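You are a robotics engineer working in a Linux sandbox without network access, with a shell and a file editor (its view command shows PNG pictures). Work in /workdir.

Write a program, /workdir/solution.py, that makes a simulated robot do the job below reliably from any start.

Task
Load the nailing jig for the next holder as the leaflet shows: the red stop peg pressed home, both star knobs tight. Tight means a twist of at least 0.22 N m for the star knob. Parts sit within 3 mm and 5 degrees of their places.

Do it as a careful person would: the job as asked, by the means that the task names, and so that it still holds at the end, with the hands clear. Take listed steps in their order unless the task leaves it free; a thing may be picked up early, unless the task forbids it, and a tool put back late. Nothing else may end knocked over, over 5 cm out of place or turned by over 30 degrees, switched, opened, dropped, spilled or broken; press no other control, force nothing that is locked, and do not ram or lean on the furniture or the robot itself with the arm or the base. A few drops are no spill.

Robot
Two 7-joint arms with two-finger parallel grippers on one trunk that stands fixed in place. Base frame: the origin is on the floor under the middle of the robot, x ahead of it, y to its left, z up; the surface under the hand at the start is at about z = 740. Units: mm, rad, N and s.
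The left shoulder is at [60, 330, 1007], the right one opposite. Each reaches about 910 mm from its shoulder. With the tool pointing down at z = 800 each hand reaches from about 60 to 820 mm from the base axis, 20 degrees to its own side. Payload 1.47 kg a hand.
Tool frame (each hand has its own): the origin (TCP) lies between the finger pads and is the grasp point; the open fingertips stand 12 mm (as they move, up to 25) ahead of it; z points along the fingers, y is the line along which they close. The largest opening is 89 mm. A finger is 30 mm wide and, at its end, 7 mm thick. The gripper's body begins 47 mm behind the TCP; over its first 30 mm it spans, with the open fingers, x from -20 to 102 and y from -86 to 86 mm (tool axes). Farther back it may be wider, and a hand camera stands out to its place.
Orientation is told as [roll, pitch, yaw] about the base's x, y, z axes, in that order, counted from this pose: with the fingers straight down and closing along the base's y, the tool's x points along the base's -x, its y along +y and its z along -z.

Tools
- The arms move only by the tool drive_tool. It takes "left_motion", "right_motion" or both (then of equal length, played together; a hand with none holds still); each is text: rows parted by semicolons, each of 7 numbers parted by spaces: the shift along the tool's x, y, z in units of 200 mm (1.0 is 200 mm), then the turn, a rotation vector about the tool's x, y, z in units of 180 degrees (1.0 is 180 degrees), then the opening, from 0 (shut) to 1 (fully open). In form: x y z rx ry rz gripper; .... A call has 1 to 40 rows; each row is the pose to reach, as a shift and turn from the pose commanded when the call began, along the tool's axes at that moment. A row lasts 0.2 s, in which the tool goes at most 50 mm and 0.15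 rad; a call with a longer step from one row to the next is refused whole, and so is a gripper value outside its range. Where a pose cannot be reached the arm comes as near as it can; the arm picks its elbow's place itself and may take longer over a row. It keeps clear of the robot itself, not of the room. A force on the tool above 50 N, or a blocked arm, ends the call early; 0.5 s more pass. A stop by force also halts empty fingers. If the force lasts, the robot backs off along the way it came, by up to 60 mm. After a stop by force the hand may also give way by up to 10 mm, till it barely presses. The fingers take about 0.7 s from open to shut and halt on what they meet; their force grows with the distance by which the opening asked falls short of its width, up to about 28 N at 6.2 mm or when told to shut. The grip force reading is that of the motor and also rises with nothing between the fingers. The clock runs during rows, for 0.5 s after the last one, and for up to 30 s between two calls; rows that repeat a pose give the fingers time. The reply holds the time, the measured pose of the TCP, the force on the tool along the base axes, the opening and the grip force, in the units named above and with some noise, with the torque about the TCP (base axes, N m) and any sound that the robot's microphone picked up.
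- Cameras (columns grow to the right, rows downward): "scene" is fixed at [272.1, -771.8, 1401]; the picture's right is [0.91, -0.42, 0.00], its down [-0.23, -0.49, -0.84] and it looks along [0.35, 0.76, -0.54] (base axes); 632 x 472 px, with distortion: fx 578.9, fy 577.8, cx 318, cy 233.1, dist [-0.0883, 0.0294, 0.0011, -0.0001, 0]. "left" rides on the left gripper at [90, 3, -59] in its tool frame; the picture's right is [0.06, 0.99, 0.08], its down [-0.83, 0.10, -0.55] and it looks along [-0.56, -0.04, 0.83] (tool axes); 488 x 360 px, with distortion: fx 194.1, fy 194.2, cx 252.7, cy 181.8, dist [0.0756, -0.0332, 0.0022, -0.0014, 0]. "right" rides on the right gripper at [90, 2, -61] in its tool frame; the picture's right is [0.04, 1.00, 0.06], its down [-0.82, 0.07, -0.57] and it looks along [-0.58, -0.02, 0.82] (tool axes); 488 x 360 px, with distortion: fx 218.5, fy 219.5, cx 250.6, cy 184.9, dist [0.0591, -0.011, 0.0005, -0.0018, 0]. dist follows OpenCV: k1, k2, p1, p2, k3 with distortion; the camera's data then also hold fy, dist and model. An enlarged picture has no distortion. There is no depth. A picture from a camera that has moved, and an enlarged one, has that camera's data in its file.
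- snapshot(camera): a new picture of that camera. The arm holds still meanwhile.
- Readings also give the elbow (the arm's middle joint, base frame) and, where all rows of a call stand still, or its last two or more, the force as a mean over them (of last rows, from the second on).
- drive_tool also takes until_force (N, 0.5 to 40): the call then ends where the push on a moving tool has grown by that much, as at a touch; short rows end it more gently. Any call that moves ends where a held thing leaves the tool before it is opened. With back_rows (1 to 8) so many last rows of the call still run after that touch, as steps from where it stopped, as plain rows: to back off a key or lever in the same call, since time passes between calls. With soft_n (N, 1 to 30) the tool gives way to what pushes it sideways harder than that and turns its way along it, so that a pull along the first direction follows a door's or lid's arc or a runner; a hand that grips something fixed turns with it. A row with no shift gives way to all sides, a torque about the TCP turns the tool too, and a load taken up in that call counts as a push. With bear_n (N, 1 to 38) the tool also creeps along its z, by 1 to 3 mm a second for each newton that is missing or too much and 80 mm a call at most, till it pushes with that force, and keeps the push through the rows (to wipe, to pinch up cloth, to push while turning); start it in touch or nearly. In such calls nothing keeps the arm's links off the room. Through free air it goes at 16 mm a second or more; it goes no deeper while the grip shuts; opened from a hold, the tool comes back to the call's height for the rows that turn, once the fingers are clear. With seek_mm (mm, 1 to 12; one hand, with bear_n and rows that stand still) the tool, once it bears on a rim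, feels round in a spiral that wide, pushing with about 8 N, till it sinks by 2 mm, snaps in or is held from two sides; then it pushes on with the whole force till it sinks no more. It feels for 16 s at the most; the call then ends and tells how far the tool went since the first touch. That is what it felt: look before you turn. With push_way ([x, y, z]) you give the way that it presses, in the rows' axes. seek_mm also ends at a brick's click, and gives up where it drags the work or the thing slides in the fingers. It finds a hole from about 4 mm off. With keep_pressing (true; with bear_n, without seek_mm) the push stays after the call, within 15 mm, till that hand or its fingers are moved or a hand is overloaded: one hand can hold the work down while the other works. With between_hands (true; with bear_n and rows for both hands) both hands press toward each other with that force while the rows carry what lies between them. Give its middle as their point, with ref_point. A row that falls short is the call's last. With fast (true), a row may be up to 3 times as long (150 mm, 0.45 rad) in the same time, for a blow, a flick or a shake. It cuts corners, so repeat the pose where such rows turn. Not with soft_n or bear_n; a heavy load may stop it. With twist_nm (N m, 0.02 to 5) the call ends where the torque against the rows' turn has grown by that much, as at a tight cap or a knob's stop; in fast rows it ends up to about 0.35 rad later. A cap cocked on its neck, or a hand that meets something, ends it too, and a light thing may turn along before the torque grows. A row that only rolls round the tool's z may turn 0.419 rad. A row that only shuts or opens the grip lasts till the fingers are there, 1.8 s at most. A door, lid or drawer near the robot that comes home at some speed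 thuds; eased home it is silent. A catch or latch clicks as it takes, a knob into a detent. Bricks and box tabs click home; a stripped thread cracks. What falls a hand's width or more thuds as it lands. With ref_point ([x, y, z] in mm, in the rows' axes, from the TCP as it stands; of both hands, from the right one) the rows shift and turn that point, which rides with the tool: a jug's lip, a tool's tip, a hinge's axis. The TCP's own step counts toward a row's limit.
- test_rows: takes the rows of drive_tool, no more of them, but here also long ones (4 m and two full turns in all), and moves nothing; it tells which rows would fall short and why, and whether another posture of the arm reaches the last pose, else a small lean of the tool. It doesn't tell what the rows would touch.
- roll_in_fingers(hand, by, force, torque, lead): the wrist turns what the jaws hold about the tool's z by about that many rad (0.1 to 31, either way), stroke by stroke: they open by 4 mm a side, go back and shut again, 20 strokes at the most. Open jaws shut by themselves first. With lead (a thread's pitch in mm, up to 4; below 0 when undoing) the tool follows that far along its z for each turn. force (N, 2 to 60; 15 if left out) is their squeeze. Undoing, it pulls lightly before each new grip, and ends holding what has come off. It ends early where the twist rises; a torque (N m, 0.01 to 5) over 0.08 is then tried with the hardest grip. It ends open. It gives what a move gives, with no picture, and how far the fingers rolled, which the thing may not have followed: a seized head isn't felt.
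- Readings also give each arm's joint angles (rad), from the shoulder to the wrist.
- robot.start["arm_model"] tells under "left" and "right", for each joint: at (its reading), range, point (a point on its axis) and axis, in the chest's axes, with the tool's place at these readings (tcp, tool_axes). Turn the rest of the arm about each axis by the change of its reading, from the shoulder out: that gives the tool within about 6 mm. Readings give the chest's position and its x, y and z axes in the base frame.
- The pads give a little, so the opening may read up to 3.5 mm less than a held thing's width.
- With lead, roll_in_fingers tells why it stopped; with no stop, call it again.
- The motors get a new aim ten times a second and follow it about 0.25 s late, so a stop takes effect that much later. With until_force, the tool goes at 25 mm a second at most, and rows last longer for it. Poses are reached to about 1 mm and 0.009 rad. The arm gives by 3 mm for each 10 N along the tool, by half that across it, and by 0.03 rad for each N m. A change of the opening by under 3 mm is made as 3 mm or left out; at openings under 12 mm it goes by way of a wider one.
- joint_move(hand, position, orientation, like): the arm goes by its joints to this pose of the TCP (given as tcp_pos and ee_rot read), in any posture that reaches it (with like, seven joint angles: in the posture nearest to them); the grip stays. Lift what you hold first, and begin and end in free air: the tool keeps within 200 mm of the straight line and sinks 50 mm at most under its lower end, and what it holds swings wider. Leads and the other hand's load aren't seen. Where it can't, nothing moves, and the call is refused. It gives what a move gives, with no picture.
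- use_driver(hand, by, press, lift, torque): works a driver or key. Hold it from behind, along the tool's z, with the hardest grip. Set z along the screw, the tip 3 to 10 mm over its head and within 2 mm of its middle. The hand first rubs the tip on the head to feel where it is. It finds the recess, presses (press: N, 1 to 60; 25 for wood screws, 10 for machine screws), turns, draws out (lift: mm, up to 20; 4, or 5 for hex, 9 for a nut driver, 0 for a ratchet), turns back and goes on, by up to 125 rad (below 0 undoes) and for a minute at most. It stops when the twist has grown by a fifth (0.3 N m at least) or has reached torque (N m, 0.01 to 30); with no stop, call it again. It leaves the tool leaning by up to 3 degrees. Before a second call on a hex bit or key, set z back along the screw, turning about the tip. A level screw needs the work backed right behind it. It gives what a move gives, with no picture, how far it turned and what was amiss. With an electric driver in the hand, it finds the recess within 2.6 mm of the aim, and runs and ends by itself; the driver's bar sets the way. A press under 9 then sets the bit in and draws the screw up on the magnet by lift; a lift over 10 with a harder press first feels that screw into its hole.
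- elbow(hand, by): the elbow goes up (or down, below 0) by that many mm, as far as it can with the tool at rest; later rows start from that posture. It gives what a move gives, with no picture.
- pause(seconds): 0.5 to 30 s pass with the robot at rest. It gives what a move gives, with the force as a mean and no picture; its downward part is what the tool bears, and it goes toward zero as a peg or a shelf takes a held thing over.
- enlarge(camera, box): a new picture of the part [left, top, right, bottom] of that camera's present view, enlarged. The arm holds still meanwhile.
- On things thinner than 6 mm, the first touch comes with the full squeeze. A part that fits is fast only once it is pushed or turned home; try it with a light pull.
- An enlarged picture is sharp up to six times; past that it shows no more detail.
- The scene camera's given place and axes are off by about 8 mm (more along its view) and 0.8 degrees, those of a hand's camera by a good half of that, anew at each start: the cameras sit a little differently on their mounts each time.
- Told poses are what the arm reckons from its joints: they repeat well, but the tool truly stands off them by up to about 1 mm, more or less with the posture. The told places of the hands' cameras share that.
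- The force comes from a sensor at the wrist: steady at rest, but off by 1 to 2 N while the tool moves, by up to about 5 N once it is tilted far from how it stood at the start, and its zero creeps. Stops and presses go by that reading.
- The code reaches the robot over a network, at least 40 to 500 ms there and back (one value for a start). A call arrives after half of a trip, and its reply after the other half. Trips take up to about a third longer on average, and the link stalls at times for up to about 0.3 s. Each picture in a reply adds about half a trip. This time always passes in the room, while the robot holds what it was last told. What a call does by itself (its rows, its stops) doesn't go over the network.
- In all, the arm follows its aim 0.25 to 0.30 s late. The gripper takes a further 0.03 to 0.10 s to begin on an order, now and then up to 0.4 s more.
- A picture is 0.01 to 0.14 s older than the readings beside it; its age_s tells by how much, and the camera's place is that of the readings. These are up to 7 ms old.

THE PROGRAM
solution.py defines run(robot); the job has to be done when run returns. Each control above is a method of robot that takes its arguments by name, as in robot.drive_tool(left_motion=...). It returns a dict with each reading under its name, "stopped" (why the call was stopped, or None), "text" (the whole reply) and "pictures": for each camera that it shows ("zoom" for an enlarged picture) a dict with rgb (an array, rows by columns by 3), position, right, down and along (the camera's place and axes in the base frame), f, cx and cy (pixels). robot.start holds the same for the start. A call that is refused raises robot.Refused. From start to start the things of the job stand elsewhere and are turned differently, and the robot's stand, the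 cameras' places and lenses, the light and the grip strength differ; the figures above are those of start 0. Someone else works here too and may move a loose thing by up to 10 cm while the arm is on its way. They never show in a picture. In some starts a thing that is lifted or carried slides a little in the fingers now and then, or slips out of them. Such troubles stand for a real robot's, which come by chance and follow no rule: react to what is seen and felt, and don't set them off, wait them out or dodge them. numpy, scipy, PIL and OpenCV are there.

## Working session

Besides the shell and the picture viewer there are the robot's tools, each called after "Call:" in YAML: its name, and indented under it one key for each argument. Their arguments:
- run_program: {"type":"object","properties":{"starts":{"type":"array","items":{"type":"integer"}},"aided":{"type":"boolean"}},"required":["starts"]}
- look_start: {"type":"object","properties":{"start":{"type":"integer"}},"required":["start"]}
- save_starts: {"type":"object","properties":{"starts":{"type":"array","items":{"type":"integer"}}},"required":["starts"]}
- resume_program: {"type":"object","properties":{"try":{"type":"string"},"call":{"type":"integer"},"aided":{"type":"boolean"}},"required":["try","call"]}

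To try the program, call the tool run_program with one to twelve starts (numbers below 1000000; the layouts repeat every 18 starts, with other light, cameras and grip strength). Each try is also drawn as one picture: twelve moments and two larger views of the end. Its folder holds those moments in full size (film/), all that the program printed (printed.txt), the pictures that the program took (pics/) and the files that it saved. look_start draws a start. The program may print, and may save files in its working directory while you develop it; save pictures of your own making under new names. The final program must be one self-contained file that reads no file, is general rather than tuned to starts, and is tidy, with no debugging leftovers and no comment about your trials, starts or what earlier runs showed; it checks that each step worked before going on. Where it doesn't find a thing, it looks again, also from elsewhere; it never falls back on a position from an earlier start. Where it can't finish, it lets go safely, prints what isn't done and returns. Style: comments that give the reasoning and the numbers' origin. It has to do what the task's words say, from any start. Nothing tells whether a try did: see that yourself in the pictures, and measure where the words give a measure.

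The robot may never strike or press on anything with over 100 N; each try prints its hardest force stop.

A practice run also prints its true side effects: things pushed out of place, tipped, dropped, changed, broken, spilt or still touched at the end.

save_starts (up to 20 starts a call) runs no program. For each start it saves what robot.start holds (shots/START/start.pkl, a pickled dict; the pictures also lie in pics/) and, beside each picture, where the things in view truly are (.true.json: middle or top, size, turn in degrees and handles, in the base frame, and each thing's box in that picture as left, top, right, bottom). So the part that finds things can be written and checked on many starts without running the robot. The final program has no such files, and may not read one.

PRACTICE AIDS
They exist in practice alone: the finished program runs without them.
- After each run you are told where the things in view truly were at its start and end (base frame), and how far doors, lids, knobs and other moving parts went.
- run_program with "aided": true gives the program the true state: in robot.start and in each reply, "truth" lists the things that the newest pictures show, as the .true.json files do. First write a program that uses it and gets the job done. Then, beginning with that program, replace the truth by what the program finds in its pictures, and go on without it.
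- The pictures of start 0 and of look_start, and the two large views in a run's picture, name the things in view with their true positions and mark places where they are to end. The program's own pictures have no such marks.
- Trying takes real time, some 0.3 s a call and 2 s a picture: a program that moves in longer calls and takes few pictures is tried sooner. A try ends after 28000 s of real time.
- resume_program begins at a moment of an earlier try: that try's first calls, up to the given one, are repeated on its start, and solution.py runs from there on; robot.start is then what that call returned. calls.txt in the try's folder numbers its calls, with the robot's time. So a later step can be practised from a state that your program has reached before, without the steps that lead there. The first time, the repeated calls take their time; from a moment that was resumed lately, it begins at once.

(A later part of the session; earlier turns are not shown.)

```bash
cd /workdir/dev; cat src/p4_arm.py src/p5_plan.py
```

```text
# --------------------------------------------------------------------------
# The arms
# --------------------------------------------------------------------------
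DOWN = np.diag([-1.0, 1.0, -1.0, 1.0])     # the tool at roll = pitch = yaw = 0
WIDEST = 88.8                              # what the opening reads when fully open
WRIST = 88.0                               # how far the forearm bulges beside the wrist's joints
OVER_ALL = 135.0                           # the studs, the tallest things, end 115 mm over the table


class Trouble(Exception):
    """A step did not work out; the job then looks at how things are and tries again."""


def pointing_down(x, y, z, yaw):
    return shift(x, y, z) @ turn(EZ, yaw) @ DOWN


def camera_pose(picture):
    axes = Rotation.from_matrix(np.c_[picture["right"], picture["down"], picture["along"]])
    return frame(*axes.as_matrix().T, picture["position"])


class Arm:
    """One arm, its gripper and its camera; readings is shared and always the newest."""

    def __init__(self, robot, readings, side):
        self.robot, self.readings, self.side = robot, readings, side
        self.sign = 1 if side == "left" else -1
        self.model = readings["arm_model"][side]
        self.chest = frame(*np.array(readings["chest axes"]), readings["chest position"])
        self.shoulder = apply(self.chest, self.model["point"][0])
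        self.asked = WIDEST
        self.load = self.grip = None       # the body in the fingers, and how it was taken
        self.fix = np.eye(4)               # the true camera in the frame of the told one
        self.wall = shift(0, 450) @ turn(EX, 90)       # z points into the room; measured with the jig
        self.lens = self.call("snapshot", camera=side)["pictures"][side]
        self.mount = inv(self.tool) @ camera_pose(self.lens)
        self.camera = camera_shape(*self.mount[:3, 3])
        self.aim = self.tool               # the pose last commanded, as far as it is known

    def call(self, name, **arguments):
        reply = getattr(self.robot, name)(**arguments)
        self.readings.update(reply)
        if self.load and name != "pause" and (self.opening < 3 or "left the tool" in reply["text"]):
            raise Trouble("it has slipped out of the fingers")
        return reply

    def read(self, name):
        return np.array(self.readings[self.side + "_" + name], float)

    @property
    def tool(self):
        rotation = Rotation.from_euler("xyz", self.read("ee_rot")).as_matrix()
        return frame(*rotation.T, self.read("tcp_pos")) @ DOWN

    @property
    def opening(self):
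        return float(self.read("opening"))

    def true_grip(self):
        """The grip as the load now sits in it, rather than as it was meant."""
        return self.grip._replace(tool=inv(self.load.pose))

    def outline(self, opening):
        """Points on the fingers, and on the rest of the hand, in the tool frame."""
        opening = round(2 * opening) / 2
        return (finger_shape(opening).surface(2.5),
                np.r_[hand_shape(opening).surface(6.0), self.camera.surface(6.0)])

    def bulk(self):
        """Points on the hand as it is now, and on its load."""
        return np.concatenate(self.outline(self.opening) + ((self.load.surface(4.0),) if self.load else ()))

    def chain(self, joints):
        """The tool's pose and a point and the direction of each joint's axis."""
        T, points, axes = self.chest, [], []
        for q, at, point, axis in zip(joints, *(self.model[k] for k in ("at", "point", "axis"))):
            point, axis = np.array(point), unit(np.array(axis))
            points.append(apply(T, point))
            axes.append(T[:3, :3] @ axis)
            T = T @ shift(*point) @ turn(axis, np.degrees(q - at)) @ shift(*-point)
        return T @ frame(*self.model["tool_axes"], self.model["tcp"]), np.array(points), np.array(axes)

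    def posture(self, goal):
        """The plain posture at this pose, or None: joint 3 at zero, so that the elbow stays over
        the line from shoulder to wrist. Left to itself the elbow drifts out toward the wall."""
        hub = apply(goal, [0.0, 0.0, -250.0]) - self.shoulder
        if np.linalg.norm(hub) > 800:
            return None
        bearing = np.arctan2(hub[1], hub[0])
        # Start from the tool pointing down, and lean it over to the goal in a few steps.
        lean = np.cross(-EZ, goal[:3, 2])
        lean = unit(lean) * np.radians(angle(-EZ, goal[:3, 2]))
        upright = step_of(np.r_[0, 0, 0, -lean]) @ goal
        roll = wrap(self.sign * (yaw_of(upright @ DOWN) - np.degrees(bearing)) - 180.0)
        joints = np.array([-self.sign * bearing, 0.3, 0.0, 1.5, 0.0, 1.3, np.radians(roll)])
        for share in np.minimum(np.arange(40) / 12.0, 1.0):
            aim = step_of(np.r_[0, 0, 0, lean * share]) @ upright
            aim[:3, 3] = self.shoulder + hub + 250.0 * aim[:3, 2]
            tool, points, axes = self.chain(joints)
            error = np.r_[(aim - tool)[:3, 3] / 300.0, six_of(aim @ inv(tool))[3:]]
            if share == 1.0 and np.linalg.norm(error) < 1e-3:
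                joints[6] = np.radians(wrap(np.degrees(joints[6])))
                low, high = np.array(self.model["range"]).T
                clear = apply(inv(self.wall), points[4:])[:, 2].min() > WRIST
                return joints if clear and np.all((joints > low + 0.1) & (joints < high - 0.1)) else None
            J = np.r_[np.cross(axes, tool[:3, 3] - points).T / 300.0, axes.T]
            J[:, 2] = 0.0
            step = J.T @ np.linalg.solve(J @ J.T + 1e-4 * np.eye(6), error)
            joints += step * min(1.0, 0.3 / np.abs(step).max())
        return None

    def drawn_in(self, tool, most):
        """The pose, drawn toward the shoulder by up to most mm if it is out of reach; or None."""
        inward = unit((self.shoulder - tool[:3, 3]) * (1, 1, 0))
        poses = (shift(*inward * distance) @ tool for distance in range(0, most + 1, 4))
        return next((pose for pose in poses if self.posture(pose) is not None), None)

    def drive(self, poses, **stops):
        """Rows count from the commanded pose, which is not told. It is reckoned along, and drawn
        a little toward the measured pose, which strays from it by some 0.5 mm at each move."""
        back, grip = inv(self.aim), np.clip(self.asked / WIDEST, 0.0, 1.0)
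        steps = [six_of(back @ pose) / np.repeat([200.0, np.pi], 3) for pose in poses]
        rows = ";".join(" ".join("%.5f" % v for v in (*step, grip)) for step in steps)
        reply = self.call("drive_tool", **{self.side + "_motion": rows}, **stops)
        lost = reply["stopped"] or differ(poses[-1], self.tool, 2.5, 1.5)
        self.aim = self.tool if lost else poses[-1] @ step_of(0.25 * six_of(inv(poses[-1]) @ self.tool))
        return reply

    def go(self, goal, speed=30.0, **stops):
        """Go straight, at most speed mm a row, gently at both ends; False if the arm was stopped."""
        six = six_of(inv(self.aim) @ goal)
        # The sine profile's longest step is pi / 2 of the mean; a row may turn by 0.15 rad.
        count = np.pi / 2 * max(np.linalg.norm(six[:3]) / speed, np.linalg.norm(six[3:]) / 0.12)
        count = int(np.clip(np.ceil(count), 1, 40))
        shares = 0.5 - 0.5 * np.cos(np.arange(1, count + 1) * np.pi / count)
        return not self.drive([self.aim @ step_of(six * share) for share in shares], **stops)["stopped"]

    def feel(self, goal, force, speed=1.5):
        """Creep straight on; True at a touch. The arm stops 0.25 s late, which at 1.5 mm a row
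        is 2 mm or 6 N more."""
        six = six_of(inv(self.aim) @ goal)
        count = int(np.clip(np.ceil(np.linalg.norm(six[:3]) / speed), 1, 40))
        path = [self.aim @ step_of(six * k / count) for k in range(1, count + 1)]
        return bool(self.drive(path, until_force=force)["stopped"])

    def swing(self, goal, splits=3):
        """Go by the joints, through free air, into the plain posture at the goal."""
        joints = self.posture(goal)
        if joints is None:
            raise Trouble("a pose is out of the %s arm's reach" % self.side)
        angles = Rotation.from_matrix((goal @ DOWN)[:3, :3]).as_euler("xyz")
        try:
            reply = self.call("joint_move", hand=self.side, position=goal[:3, 3].tolist(),
                              orientation=angles.tolist(), like=joints.tolist())
        except self.robot.Refused as refusal:
            if not splits:
                raise Trouble("the %s arm was refused: %s" % (self.side, refusal))
            # A long way may be refused where its halves are not.
            self.swing(self.chain((self.read("joint angles") + joints) / 2)[0], splits - 1)
            return self.swing(goal, splits - 1)
        self.aim = self.tool if reply["stopped"] else goal
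        if reply["stopped"]:
            raise Trouble("the %s arm was stopped: %s" % (self.side, reply["stopped"]))

    def rest_force(self):
        """The force as a mean over rows that stand still."""
        self.drive([self.aim] * 3)
        return self.read("ft_force")

    def open_to(self, opening):
        self.asked = min(opening, WIDEST)
        self.drive([self.aim] * 2)

    def boxes(self, points, margin, count):
        """Up to count boxes of the picture that show these points and margin mm around them."""
        lens, size = self.lens, np.array(self.lens["rgb"].shape[1::-1])
        q = apply(inv(self.tool @ self.mount @ self.fix), points).reshape(-1, 3)
        depth = np.maximum(q[:, 2:], 20.0)
        at, rim = np.array([lens["cx"], lens["cy"]]) + lens["f"] * q[:, :2] / depth, lens["f"] * margin / depth
        low, high = np.clip(at - rim, 0, size), np.clip(at + rim, 0, size)

        def share(group):
            return (high[group].max(0) - low[group].min(0)) / size
        groups = [np.arange(len(at))]
        # Halve the largest box again and again; a picture is sharp up to six times.
        while len(groups) < count and share(groups[-1]).max() > 0.2:
            group = groups.pop()
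            along = at[group, share(group).argmax()]
            first = along <= (along.min() + along.max()) / 2
            groups = sorted(groups + [g for g in (group[first], group[~first]) if len(g)],
                            key=lambda g: share(g).max())
            if first.all():
                break
        for group in groups:
            half = size / 2 * np.clip(share(group).max(), 1 / 6, 1.0)
            middle = np.clip((low[group].min(0) + high[group].max(0)) / 2, half, size - half)
            yield [int(round(v)) for v in (*(middle - half), *(middle + half))]


# --------------------------------------------------------------------------
# The leaflet, and ways to bring a part to its seat
# --------------------------------------------------------------------------
def side_seat(side):
    return side_frame(side) @ shift(-0.4, side * 4.2, 45.42) @ turn(EY, -SIDE_TAPER) @ UPRIGHT


# Seats are in the jig's frame. From hover mm above its seat, clear of what guides it, a part goes
# down by touch, until the force; it is in if it stops at most short mm above the seat.
Part = namedtuple("Part", "name kind seat hover force short")
GUIDE_LEVEL = SIDE_TOP + SLAT_THICK + 1.2  # the slats' edges are not quite level
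PARTS = [
    Part("core", "core", np.eye(4), 42, 10, 2.5),
    Part("far side slat", "side", side_seat(1), 38, 5, 2.5),
    Part("near side slat", "side", side_seat(-1), 38, 5, 2.5),
    Part("face slat", "face", shift(0, 0, SIDE_TOP + SLAT_THICK / 2 + 0.4), 20, 5, 2.5),
    Part("stop peg", "peg", shift(*PEG_HOLE, 0), 17, 8, 9.0),
    Part("nail guide", "guide", shift(0, 0, GUIDE_LEVEL), 18, 6, 2.5),
    Part("left knob", "knob", shift(-STUD_X, 0, GUIDE_LEVEL + GUIDE_THICK), 13, 4, 9.5),
    Part("right knob", "knob", shift(STUD_X, 0, GUIDE_LEVEL + GUIDE_THICK), 13, 4, 9.5),
]

# The turns that leave a part looking the same.
TURNS = {
    "core": [np.eye(4)], "guide": [np.eye(4)],
    "side": [np.eye(4), turn(EX, 180)], "face": [np.eye(4), turn(EX, 180)],
    "knob": [turn(EZ, yaw) for yaw in range(0, 360, 60)],
    "peg": [turn(EZ, yaw) for yaw in range(0, 360, 30)],
}

STEEPEST = 62.0                            # a hand tilted further would lie on the table
Grip = namedtuple("Grip", "cost tool width")       # the tool's pose in the part's frame
Way = namedtuple("Way", "arm grip pose opening")   # the part's pose, and the opening to come and go


def back(tool, distance):
    return tool @ shift(0, 0, -distance)


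def pinches(kind, s):
    """Where the fingertips may stand on a part of scale s: (cost, place, width).

    The place's z points to the hand, and the fingers close along its y. Deep pinches near the
    middle cost least; the dear ones serve a part that has fallen over.
    """
    below, flank = turn(EX, 180), turn(EX, -90)

    def across(half, taper, x):
        """A tapered part meets the pads at their edge, 14.6 mm from their middle."""
        return 2 * (half * s - np.tan(np.radians(taper)) * (x - 14.6))

    if kind in ("core", "guide"):
        base, length, width = (CORE_BODY, 80.8, CORE_HANDLE) if kind == "core" else (GUIDE_THICK, 48, GUIDE_HANDLE)
        for up in (3.5, 6, 8.5, 11):
            yield 3 + up / 5, shift(0, 0, base * s + up) @ turn(EZ, 90), length * s
            for x in (0, -18, 18) if kind == "core" else (0,):
                yield up / 5 + abs(x) / 12, shift(x, 0, base * s + up), width * s
    if kind == "core":
        for x in (-42, 0, 42):
            yield 4, below @ shift(x, 0, -20), across(33.43, TAPER, x)
            for side in (-1, 1):
                ledge = shift(x, side * (33.43 * s - 13), CORE_BODY * s / 2) @ turn(EX, -side * 90)
                yield 4, turn(EZ, -side * TAPER) @ ledge, CORE_BODY * s
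    if kind == "guide":
        for x in (25, 45):
            yield 4 + x / 25, below @ shift(x, 0, -9), across(41.5, TAPER, x)
    if kind in ("side", "face"):
        half, taper = (SIDE_HALF, SIDE_TAPER) if kind == "side" else (FACE_HALF, TAPER)
        for x in (0, -22, 22, -48, 48):
            for depth in (22, 17, 12):
                place = turn(EZ, -taper) @ shift(x, half * s - depth, 0) @ flank
                yield abs(x) / 25 + (22 - depth) / 8, place, SLAT_THICK * s
        for x in (0, 10, 14, 18, 22, -45, 45, 64):
            width = across(half, taper, x)
            for cost, beyond in ((0, 2), (1, -1.5), (3, -3)):
                place = shift(x, 0, -SLAT_THICK * s / 2 - beyond)
                yield cost + (x / 28) ** 2 + max(0, width - 81) / 1.5, place, width
    if kind == "peg":
        yield 0, shift(0, 0, (PEG_TOP - 24) * s), PEG_HEAD * s
        yield 4, shift(0, 0, 22 * s) @ turn(EY, 90) @ shift(0, 0, -8), 18.1 * s
    if kind == "knob":
        for yaw, width in ((0, 35.5), (-10, 37), (10, 37), (-20, 37.8), (20, 37.8), (30, 38)):
            for x, up in ((0, 4), (-5, 4), (5, 4), (0, 9.5)):
                yield abs(yaw) / 6 + abs(x) / 4 + (up - 4) / 2, turn(EZ, yaw) @ shift(x, 0, up), width * s
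        yield 4, below @ shift(0, 0, -3.6), 18 * s


@lru_cache(maxsize=None)
def grips_on(kind, scale):
    """Each pinch with the camera to either side and the wrist leaning in the pads' plane: that
    gains reach, and lets two hands hold one part. A knob is to be turned, so it is held straight."""
    leans = (0,) if kind == "knob" else (0, -10, 10, -20, 20, -30, 30, 45, 60)
    return [Grip(cost, back(alike @ place @ turn(EZ, side) @ DOWN @ turn(EY, lean), tip_ahead(width)), width)
            for cost, place, width in pinches(kind, scale) if width < WIDEST - 4
            for alike in TURNS[kind] for side in (0, 180) for lean in leans]


def tilt_of(tool):
    return angle(tool[:3, 2], -EZ)


def strain(arm, tool):
    """What speaks against a pose: a tilted tool, a stretched arm, and a wrist far from the roll
    that has the camera on the robot's side and most of a turn to the right left."""
    x, y, _ = back(tool, 250)[:3, 3] - arm.shoulder
    roll = wrap(yaw_of(tool @ DOWN) - np.degrees(np.arctan2(y, x)) + 45)
    tilt = tilt_of(tool) / 22
    return tilt + tilt ** 2 + max(0.0, np.hypot(x, y) - 600) / 70 + abs(roll) / 180


class Obstacles:
    """Points, and planes as poses whose z points into the free side."""

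    def __init__(self, points, planes=()):
        self.tree, self.planes = cKDTree(points, balanced_tree=False), planes

    def miss(self, points, gap):
        if any(((points - plane[:3, 3]) @ plane[:3, 2]).min() < gap - 0.5 for plane in self.planes):
            return False
        near = points[np.all((points > self.tree.mins - gap) & (points < self.tree.maxes + gap), axis=1)]
        return not len(near) or self.tree.query(near, distance_upper_bound=gap)[0].min() >= gap

    def let_by(self, arm, tool, opening, gaps=(1.5, 5.0)):
        """The fingers' shape is known well, that of the rest of the hand only roughly."""
        return all(self.miss(apply(tool, points), gap) for points, gap in zip(arm.outline(opening), gaps))


class Ways:
    """How the hands can take a part and bring it to its seat, among the things that stand about."""

    def __init__(self, arms, part, jig, room, table, whim):
        self.arms, self.room, self.table = arms, room, table
        self.own = Obstacles(SHAPES[part.kind].surface(1.0) * jig.scale)
        turns = TURNS[part.kind][:1 if part.kind == "side" else None]       # those keep their top edge up
        self.seats = [jig.pose @ scaled(part.seat, jig.scale) @ alike for alike in turns]
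        lowest = apply(part.seat, SHAPES[part.kind].corners())[:, 2].min()
        self.rise = max(part.hover, (STUD_TOP - lowest) * jig.scale + 6)     # clear of the studs
        # Whim shuffles grips of about equal cost, so that a new try may go another way.
        self.grips = [grip._replace(cost=grip.cost + whim()) for grip in grips_on(part.kind, jig.scale)]
        self.best_grips = {}

    def access(self, arm, grip, pose):
        """The way to hold the part at this pose, if the open hand can get there along its fingers
        and the shut one can go straight up."""
        tool = pose @ grip.tool
        if (tilt_of(tool) > STEEPEST
                or not all(self.room.let_by(arm, raised(tool, h), grip.width) for h in (0, 15, 30, 50, 80))
                or arm.posture(raised(tool, 42)) is None):
            return None
        opening = self.opening(arm, grip, lambda tool, opening: self.room.let_by(arm, pose @ tool, opening))
        if opening and all(arm.posture(p) is not None for p in (back(tool, 40), tool)):
            return Way(arm, grip, pose, opening)
        return None

    def opening(self, arm, grip, lets_by):
        """The widest opening that passes. Shutting fingers also move ahead, into the part."""
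        def passes(tool, opening):
            return lets_by(tool, opening) and (holds_it or self.own.let_by(arm, tool, opening))
        holds_it = arm.load and grip is arm.grip
        if passes(grip.tool, min(grip.width + 6, WIDEST)):
            for opening in np.minimum(grip.width + np.array([24, 16, 10]), WIDEST):
                if all(passes(back(grip.tool, distance), opening) for distance in (0, 12, 25, 45)):
                    return opening
        return None

    def seat_cost(self, arm, grip):
        return min((strain(arm, seat @ grip.tool) for seat in self.seats
                    if tilt_of(seat @ grip.tool) < STEEPEST), default=np.inf)

    def placing(self, arm, grip):
        seats = sorted(self.seats, key=lambda seat: strain(arm, seat @ grip.tool))
        for way in filter(None, (self.access(arm, grip, seat) for seat in seats)):
            if arm.drawn_in(raised(way.pose @ grip.tool, self.rise), 12) is not None:
                return way
        return None

    def last_grips(self, arm):
        """The best few grips with which this arm can seat the part, and what they cost."""
        if arm not in self.best_grips:
            costs = [(grip.cost + self.seat_cost(arm, grip), grip) for grip in self.grips]
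            costs = sorted((option for option in costs if option[0] < np.inf), key=FIRST)
            self.best_grips[arm] = list(islice((option for option in costs if self.placing(arm, option[1])), 60))
        return self.best_grips[arm]

    def passing(self, giver, held, limit=np.inf):
        """The cheapest way, below the limit, in which the other hand can take the part over in
        the air and then seat it: (cost, way)."""
        taker = self.arms[giver is self.arms[0]]
        hand = Obstacles(apply(held.tool, np.concatenate(giver.outline(held.width))))
        # Two arms disagree by up to 3 mm, and the part may slide: a narrow gap costs extra.
        options = [(cost + extra + (angle(held.tool[:3, 2], grip.tool[:3, 2]) / 70) ** 2, gap, grip)
                   for cost, grip in self.last_grips(taker) for extra, gap in ((0, 16.0), (5, 4.0))]
        for cost, gap, grip in sorted(options, key=FIRST):
            opening = cost < limit and self.opening(
                taker, grip, lambda tool, opening: hand.let_by(taker, tool, opening, (gap, gap + 6)))
            pose = self.meeting(giver, held, taker, grip) if opening else None
            if pose is not None:
                return cost, Way(taker, grip, pose, opening)
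        return np.inf, None

    def meeting(self, giver, held, taker, grip):
        """A pose of the part between the arms at which each hand comes from its own side."""
        options = []
        for tilt, bearing, roll in product(range(0, 90, 11), (0, -30, 30), range(0, 360, 15)):
            giving = turn(EZ, bearing) @ turn(EX, -giver.sign * tilt) @ pointing_down(0, 0, 0, roll)
            taking = giving @ inv(held.tool) @ grip.tool
            if taking[2, 2] < 0.05 and taking[1, 2] * taker.sign < 0.05:
                cost = tilt ** 2 + tilt_of(taking) ** 2 + (40 * taking[0, 2]) ** 2 + bearing ** 2
                options.append((cost, giving @ inv(held.tool)))
        points = np.r_[self.own.tree.data, apply(held.tool, np.concatenate(giver.outline(held.width))),
                       apply(grip.tool, np.concatenate(taker.outline(WIDEST)))]
        for _, pose in sorted(options, key=FIRST)[:25]:
            pose[:3, 3] = 540.0, 0.0, 0.0
            pose = raised(pose, self.table + OVER_ALL - apply(pose, points)[:, 2].min())
            if all(arm.posture(back(pose @ tool, d)) is not None
                   for arm, tool in ((giver, held.tool), (taker, grip.tool)) for d in (0, 110)):
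                return pose
        return None

    def first_grips(self, pose):
        return sorted(((grip.cost + strain(arm, pose @ grip.tool), arm, grip) for arm in self.arms
                       for grip in self.grips if tilt_of(pose @ grip.tool) < STEEPEST), key=FIRST)

    def straight(self, pose):
        """The cheapest way to take the part with a grip that can also seat it: (cost, way)."""
        options = [(cost + self.seat_cost(arm, grip), arm, grip) for cost, arm, grip in self.first_grips(pose)]
        for cost, arm, grip in sorted(options, key=FIRST):
            way = cost < np.inf and self.access(arm, grip, pose)
            if way and self.placing(arm, grip):
                return cost, way
        return np.inf, None

    def roundabout(self, pose):
        """The same by way of the other hand. Failing that, any way to take the part, so that it
        can be put down where it is easier to get at."""
        least, best = np.inf, None
        ways = ((cost, self.access(arm, grip, pose)) for cost, arm, grip in self.first_grips(pose))
        for cost, way in islice((option for option in ways if option[1]), 60):
            total = cost + self.passing(way.arm, way.grip, least - cost)[0]
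            if best is None or total < least:
                least, best = total, way
        return least, best

    def freed(self, body, move):
        """Whether a hand could take the part after this move: as it leans now, or sunk flat on
        what is then under its middle."""
        points, things, pose = body.surface(3.0) + move, self.room.tree.data, shift(*move) @ body.pose
        if not all(self.room.miss(points - move * share + 3 * EZ, 0.7) for share in (0, 0.25, 0.5, 0.75)):
            return False
        up = max(np.r_[pose[:3, :3].T, -pose[:3, :3].T], key=itemgetter(2))
        flat = pose @ turn(unit(np.cross(up, EZ)) @ pose[:3, :3], angle(up, EZ))
        points = apply(flat @ inv(pose), points)
        under = things[np.linalg.norm((things - points.mean(0) - 8 * unit(move))[:, :2], axis=1) < 2, 2]
        sink = points[:, 2].min() - under.max(initial=self.table)
        poses = [pose, raised(flat, -sink)][:1 + self.room.miss(points + (3 - sink) * EZ, 2)]
        return any(self.access(arm, grip, pose) for pose in poses for _, arm, grip in self.first_grips(pose)[:80])

    def behind(self, body, ahead, move):
        """An arm and the poses between which its shut fingertips, behind the part, make this move."""
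        points = body.surface(1.5)
        lane = points[np.abs(np.cross(points - points.mean(0), ahead)[:, 2]) < 3]
        rear = lane[lane @ ahead < (lane @ ahead).min() + 7]
        hands = [(arm, back(pointing_down(*rear.mean(0)[:2], rear[:, 2].max() - depth, yaw), tip_ahead(0)))
                 for arm in self.arms for depth in (5.5, 3) for yaw in yaw_of(body.pose) + np.arange(0, 360, 30)]
        for arm, tool in sorted(hands, key=lambda hand: strain(*hand) + hand[1][2, 3]):
            starts = (shift(*-ahead * distance) @ tool for distance in range(12, 40, 2))
            start = next((pose for pose in starts if self.own.let_by(arm, inv(body.pose) @ pose, 0, (2.5, 5))), None)
            if start is not None:
                path = [shift(*(move + 4 * ahead) * share + height * EZ) @ start
                        for height in (60, 30, 0) for share in (0, 0.5, 1)]
                if all(self.room.let_by(arm, pose, 0) and arm.posture(pose) is not None for pose in path):
                    return arm, start, path[-1]
        return None

    def shoving(self, body):
        """The shortest push that frees a hemmed-in part, with 8 mm to spare: (arm, start, end)."""
        # In the notch at a slat's end the fingers can also push at a slant.
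        for distance, (bearing, slant) in product((15, 30, 45, 62), [(90, 0), (270, 0), *product((0, 180), (0, -35, 35))]):
            ahead, way = (turn(EZ, yaw_of(body.pose) + bearing + more)[:3, 0] for more in (0, slant))
            on_table = body.pose[0, 3] + distance * way[0] > min(440, body.pose[0, 3] - 10)
            push = on_table and self.freed(body, distance * way) and self.behind(body, ahead, (distance + 8) * way)
            if push:
                return push
        return None
```

```bash
cd /workdir/dev; cat src/p6_bench.py
```

```text
# --------------------------------------------------------------------------
# Moving about the table, and finding what is on it
# --------------------------------------------------------------------------
SEEN = 0.35     # support for a thing that is there is 0.5 to 0.9, for chance edges up to 0.3


class Bench:
    """The two arms and what they know of the things on the table."""

    def __init__(self, robot):
        readings = dict(robot.start)
        self.arms = self.left, self.right = [Arm(robot, readings, side) for side in ("left", "right")]
        self.jig = self.leaflet = None
        self.seated = {}                   # name: the body in that seat
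        self.loose = []                    # parts that lie about, and the rack and the peg's block
        self.missed = {}                   # kind: the body as it was last known
        self.failures = 0                  # in the step at hand

    @property
    def scale(self):
        return self.jig.scale

    @property
    def table(self):
        return self.jig.pose[2, 3] - PLATE_THICK * self.scale

    def body(self, kind, pose):
        return Body(SHAPES[kind], pose, self.scale)

    def lying(self, kind):
        return [body for body in self.loose if body.kind == kind]

    def things(self, but=None):
        """All that is known to stand on the table."""
        return [body for body in (self.jig, *self.seated.values(), *self.loose) if body not in (None, but)]

    def room(self, but=None):
        """What the hands must keep off."""
        points = [self.leaflet.surface(2.5)] + [thing.surface(1.5) for thing in self.things(but)]
        return Obstacles(np.concatenate(points), [shift(0, 0, self.table), self.left.wall])

    def on_jig(self, body):
        return np.all(np.abs(apply(inv(self.jig.pose), body.surface(4.0))[:, :2]) < (100, 70), axis=1).any()

    # ---- moving ----
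    def other(self, arm):
        return self.arms[arm is self.left]

    def headroom(self, arm, tool):
        """By how much the hand and its load pass over all things at this pose. Until the table is
        measured it is taken 20 mm higher than the task tells."""
        return apply(tool, arm.bulk())[:, 2].min() - (self.table if self.jig else 760.0) - OVER_ALL

    def aloft(self, arm, tool, extra=0.0):
        """The pose raised over all things, and drawn in to the shoulder if it is out of reach there."""
        tool = raised(tool, max(0.0, extra - self.headroom(arm, tool)))
        # Near the ends of the wrist's turn there is no plain posture, yet the arm may stand there.
        for roll in (0, 40):
            pose = arm.drawn_in(tool @ turn(EZ, roll), 120)
            if pose is not None:
                return pose @ turn(EZ, -roll)
        raise Trouble("a pose is out of the %s arm's reach" % arm.side)

    def travel(self, arm, goal):
        """Up, and over to above the goal; higher if the hand would dip as its joints swing, and
        further from the wall if it would come within 25 mm of it."""
        start, extra, aside = arm.aim, 0.0, 0.0
        for _ in range(4):
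            up, over = (self.aloft(arm, shift(*aside * arm.wall[:3, 2]) @ pose, extra) for pose in (start, goal))
            if aside or up[2, 3] > arm.aim[2, 3] + 2:
                arm.go(up)
            joints = arm.posture(over)
            if joints is None:
                break
            path = [arm.chain(q)[0] for q in np.linspace(arm.read("joint angles"), joints, 12)]
            dip = -min(self.headroom(arm, tool) for tool in path)
            near = 25 - min(apply(inv(arm.wall) @ tool, arm.bulk())[:, 2].min() for tool in path)
            if dip < 10 and near < 0:
                break
            extra, aside = extra + max(dip, 0), aside + (near > 0) * (near + 10)
        if differ(arm.tool, over, 2, 1):
            arm.swing(over)
        if aside:
            arm.go(self.aloft(arm, goal), until_force=8)

    def park(self, arm):
        """Out of the other arm's way, with the camera turned to the jig."""
        goal = pointing_down(450, 250 * arm.sign, 1070, -45 * arm.sign) @ turn(EY, -28)
        if differ(arm.tool, goal, 10, 5):
            self.travel(arm, goal)

    def visit(self, arm, goal):
        self.park(self.other(arm))
        self.travel(arm, goal)

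    # ---- looking ----
    def pictures(self, arm, points=None, margin=5.0, count=1):
        boxes = [[0, 0, *arm.lens["rgb"].shape[1::-1]]] if points is None else arm.boxes(points, margin, count)
        return [View(arm, self.arms, arm.call("enlarge", camera=arm.side, box=box)["pictures"]["zoom"])
                for box in boxes]

    def look(self, arm, bodies, margin, count):
        """Enlarged pictures of all that shows of these bodies."""
        outlook = Outlook(arm, self.arms)
        points = np.concatenate([outlook.visible(body, self.things(), 3.0)[1] for body in bodies])
        return self.pictures(arm, apply(outlook.camera, points) if len(points) else None, margin, count)

    def survey(self, arm):
        """From here the camera sees the arm's half of the table and the jig; after a failure, from
        another side."""
        x, y, yaw = [(500, 200, 0), (540, 120, 20), (480, 270, -25)][self.failures % 3]
        self.visit(arm, pointing_down(x, y * arm.sign, 1060, yaw * arm.sign))

    def calibrate(self, arm):
        """Find the jig, and with it and the fingers the camera's true place on the hand."""
        self.jig, arm.fix = None, np.eye(4)
        self.survey(arm)
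        own = [self.pictures(arm, apply(arm.tool, [0, s * 47, 5]), 22)[0] for s in (-1, 1)]
        fingers = own[1].fingers = own[0].fingers
        moves = arm.mount @ grid((15, 15, 24), (1, 1, 3)) @ inv(arm.mount)
        choose(own, fingers, scan(own, fingers, moves, cell=1.2), spread(3, 0.5), (), (2.5, 1.5, 1.0, 0.7))
        arm.fix = inv(arm.mount) @ inv(fingers.pose) @ arm.mount
        fingers.pose = np.eye(4)
        views = self.pictures(arm) + own
        # Its plate lies on the table, at about z = 740, and its pins are on the side away from the robot.
        found = [(score, Body(SHAPES["jig"], pose, scale)) for scale in (0.93, 0.97, 1.01)
                 for score, pose in search(views[0], Body(SHAPES["jig"], shift(0, 0, 740 + PLATE_THICK), scale),
                                           np.arange(-120, -59, 2.0), (540, -180), (780, 180), 1)]
        jig = max(found, key=FIRST)[1]
        free = {jig: spread(10, [0.2, 0.2, 2])}
        fit(views, free, reaches=(6, 4, 3, 2), calibrate=True, spacing=2.5)
        # Seen from three sides, the mount's errors differ from those of the jig's place. One view
        # left its height and scale open by some 15 mm.
        for yaw in (0, 135, 270):
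            arm.swing(pointing_down(590, 10 * arm.sign, 970, yaw * arm.sign))
            views = self.look(arm, [jig], 10, 1) + views
            fit(views, free, reaches=(16, 12, 9, 6, 4, 2.5, 1.5, 0.8), calibrate=True, spacing=2.5)
        if support(views[:3], jig) < 0.5:
            raise Trouble("the jig is not to be seen")
        self.jig = jig
        # It is screwed to the table, whose left end, 480 mm from it, stands at the wall.
        self.left.wall = self.right.wall = jig.pose @ shift(-490) @ turn(EY, 90)
        return views

    def sight(self, arm, body, count=2, moves=None, aside=()):
        """Look closely at a body and put its pose right; gives how well it is borne out."""
        views, others = [*self.look(arm, [body], 9 if moves is None else 20, count), *aside], self.things(body)
        moves = grid(2.4 * body.play[:3], 1.2) if moves is None else moves
        return choose(views, body, [body.pose] + scan(views, body, moves, others), body.play, others)

    def size_up(self, way, body, free_side, moves=None):
        """The same for a part that the hand is about to take. A slat that is to go between the fingers
        shows edge on, which hides how far off it is; so the hand first looks from a step aside."""
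        arm, here = way.arm, way.arm.aim
        if way.grip.width > 2 * SLAT_THICK:
            return self.sight(arm, body, 2, moves)
        arm.go(self.aloft(arm, here @ shift(0, np.copysign(80, here[:3, 1] @ free_side))), until_force=8)
        aside = self.look(arm, [body], 20, 1)
        arm.go(here)
        score = self.sight(arm, body, 2, moves, aside)
        body.play = spread([2, 0.5, 2], [2, 1, 0.3])
        return score

    def gauge(self, arm, body, moves, uncertain, also=()):
        """The same for a part in or over the jig, and for the jig as this arm reckons it from here.

        The parked hand looks on from the side; the jig in its picture tells how far the two arms
        disagree.
        """
        views = self.look(arm, [body], 10, 2) + self.look(arm, [self.jig], 6, 1)
        aside = self.look(self.other(arm), [body, self.jig], 8, 1)
        before, seen, hiding = self.jig.pose, self.body("jig", self.jig.pose), [body, *self.things(self.jig)]
        fit(views, {self.jig: spread(1.5, [0.2, 0.2, 0.4])}, hiding)
        for part in self.seated.values():
            part.pose = self.jig.pose @ inv(before) @ part.pose
        fit(aside, {seen: spread(3, 0.3)}, hiding, (6, 4, 2.5, 1.5, 1.0))
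        if support(aside, seen, hiding) > SEEN:
            aside[0].told, aside[0].stand = self.jig.pose @ inv(seen.pose) @ aside[0].told, views[0].stand
            views += aside
        others = self.things(body)
        return choose(views, body, [body.pose, *also, *scan(views, body, moves, others)], uncertain, others)

    # ---- finding ----
    def find_leaflet(self, views):
        """Its lower edge, 4 mm over the table behind the jig, is the line of some 440 mm along which
        the pictures turn bright. It leans back by 30 degrees; to be safe it is taken steeper."""
        images, found = [view.without([self.jig]).mean(2) for view in views], []
        for yaw in np.arange(-20, 20, 0.5):
            corner = self.jig.pose @ shift(0, 115, 4 - PLATE_THICK * self.scale) @ turn(EZ, yaw) @ shift(-360)
            tops = np.array([view.top_view(image, corner, (10, 1), (72, 120)) for view, image in zip(views, images)])
            steps = np.nansum(np.clip(tops[:, 4:] - tops[:, :-4], -30, 30), 0)
            sums = cv2.blur(steps, (44, 1), borderType=cv2.BORDER_CONSTANT)
            y, x = np.unravel_index(sums.argmax(), sums.shape)
            found.append((sums[y, x], corner @ shift(10 * x, y) @ turn(EX, -22)))
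        self.leaflet = Body(SHAPES["leaflet"], max(found, key=FIRST)[1])

    def find_resting(self, arm, kind, count):
        """Find things of a kind that stand as they should on this arm's side, until count are known."""
        self.survey(arm)
        wide, known, found = self.pictures(arm), self.things(), []
        yaws = {"peg": [0.0], "knob": range(0, 60, 6), "rack": range(-180, 0, 4)}
        rest = self.body(kind, shift(0, 0, self.table + BLOCK_TOP * self.scale * (kind == "peg")))
        low, high = sorted([-120 * arm.sign, 460 * arm.sign])
        for score, pose in search(wide[0], rest, yaws.get(kind, range(-180, 180, 4)),
                                  (370, low), (830, high), 12, known):
            body = self.body(kind, pose)
            body.play = gliding(body, EZ, 2.5, 3)
            found.append((score + choose(wide, body, [pose], body.play, known, (4, 2.5, 1.5)), body))
        found = [(self.sight(arm, body, 1), body) for _, body in sorted(found, key=FIRST)[-count - 2:]]
        least = SEEN - 0.05 if kind == "rack" else SEEN + 0.08       # slats hide a third of the rack
        for score, body in sorted(found, key=FIRST, reverse=True):
            alike = self.lying(kind)
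            if score > least and len(alike) < count and all(differ(body.pose, b.pose, 20, 360) for b in alike):
                self.loose.append(body)
                if kind == "peg":
                    self.find_block(arm, body)

    def find_block(self, arm, peg):
        """The peg stands in the middle of a block; find how that is turned."""
        self.loose = [body for body in self.loose if body.kind != "block"]
        block = self.body("block", shift(*peg.pose[:2, 3], self.table))
        block.play = gliding(block, EZ, 2, 4)
        choose(self.look(arm, [block], 15, 1), block, [block.pose @ turn(EZ, yaw) for yaw in range(0, 90, 8)],
               block.play, self.things())
        self.loose.append(block)

    def find_racked(self, arm):
        """Find the rack, and which slat stands in which slot, and which way round."""
        before, self.loose = self.loose, [body for body in self.loose if not body.racked]
        self.find_resting(arm, "rack", 1)
        if not self.lying("rack"):
            self.loose = before
            return
        rack, = self.lying("rack")
        rack.racked = True
        views = self.pictures(arm, apply(rack.pose, [(x, y, z) for x, y in oblong(90, 60) for z in (0, 90)]), 5, 2)
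        for slot in (-1, 0, 1):
            results = []
            for (kind, half, taper), flip in product([("side", SIDE_HALF, SIDE_TAPER), ("face", FACE_HALF, TAPER)],
                                                     (0, 180)):
                pose = shift(0, slot * SLOT_PITCH, SLOT_FLOOR + half) @ turn(EZ, flip) @ turn(EY, taper)
                slat = self.body(kind, rack.pose @ scaled(pose @ UPRIGHT, self.scale))
                # In its slot a slat can slide lengthwise and lean a little.
                poses = [slat.pose @ shift(x) for x in (0, -3, 3)]
                results.append((choose(views, slat, poses, spread([2, 0.7, 0.7], [2, 0.5, 0.3]),
                                       self.things(), (2, 1.2, 0.8)), slat))
            score, slat = max(results, key=FIRST)
            if score > SEEN and all(differ(slat.pose, other.pose, 15, 360) for other in self.lying(slat.kind)):
                slat.racked = True
                self.loose.append(slat)

    def is_there(self, arm, body):
        """Look closely at a body that may lie anyhow. The long edges of a slat can be laid on those
        of many a thing, so its ends have to show too; and it can't reach into the table."""
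        views, others = self.look(arm, [body], 9, 2), self.things()
        score = choose(views, body, [body.pose, *scan(views, body, grid((6, 6, 6), 1.2), others)], body.play, others)
        ends = Body(body.shape.crosswise(), body.pose, body.scale)
        return (score > SEEN + 0.1 and support(views, ends, others, 60) > SEEN - 0.07
                and body.surface(3.0)[:, 2].min() > self.table - 4)

    def scour(self, kind, spot):
        """Find a part that lies anyhow, on anything, within some 120 mm of a spot: it is where the
        pictures show depth that neither the table nor a known thing explains."""
        arm = self.left if spot[1] > 0 else self.right
        stand = np.clip(spot, (400, -430), (760, arm.wall[1, 3] - 220))      # within reach
        x, y = stand - arm.shoulder[:2]
        tool = pointing_down(*stand, self.table + 210, np.degrees(np.arctan2(y, x)) + 30 * arm.sign)
        tool = self.aloft(arm, tool @ shift(-20)) @ shift(35)
        self.visit(arm, tool)
        views = []
        for x, y in ((0, 0), (-30, 0), (0, 30), (30, 0), (0, -30)):
            arm.go(tool @ shift(x, y))
            views += self.pictures(arm, [*spot, self.table + 30], 125)
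        points = relief(views, self.table + np.arange(-12.0, 150.0))
        x, y, _ = apply(inv(self.leaflet.pose), points).T
        leaflet = (np.abs(x) < 280) & (y > -3)
        points = points[(points[:, 2] > self.table + 3.5) & (self.room().tree.query(points)[0] > 4) & ~leaflet]
        body, others = self.body(kind, np.eye(4)), self.things()
        body.stray = True
        for clump in clumps(points, np.ptp(body.shape.corners(), axis=0).max() / 2, 3):
            poses = matches(clump, body, self.table, 8)
            if (poses and choose(views[:3], body, poses, spread(3, 3), others, (4, 3, 2, 1.2)) > SEEN - 0.1
                    and self.is_there(arm, body)):
                # As a slat topples, its top edge goes farthest.
                top = body.pose[:3, 3] - apply(self.missed.get(kind, body).pose, -80 * EY)
                body.pose = max(body.pose @ TURNS[kind], key=lambda pose: pose[:3, 1] @ top)
                self.loose.append(body)
                return

    def stock(self, kind, count, thorough=True):
        """Look, from one place after another, until so many loose parts of this kind are known."""
        last = self.missed.get(kind, self.jig)
        arms = self.arms if kind in ("side", "face", "peg") else self.arms[::-1]
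        usual = [partial(self.find_racked, arm) if kind in ("side", "face")
                 else partial(self.find_resting, arm, kind, count) for arm in arms]
        spots = sorted([last.pose[:2, 3], *product((470, 600, 730), range(-375, 376, 150))],
                       key=lambda spot: np.linalg.norm(spot - last.pose[:2, 3]))
        anyhow = [partial(self.scour, kind, spot) for spot in spots if thorough]
        for look in anyhow[:3] + usual + anyhow[3:] if last.stray else usual + anyhow:
            if len(self.lying(kind)) < count:
                look()
```

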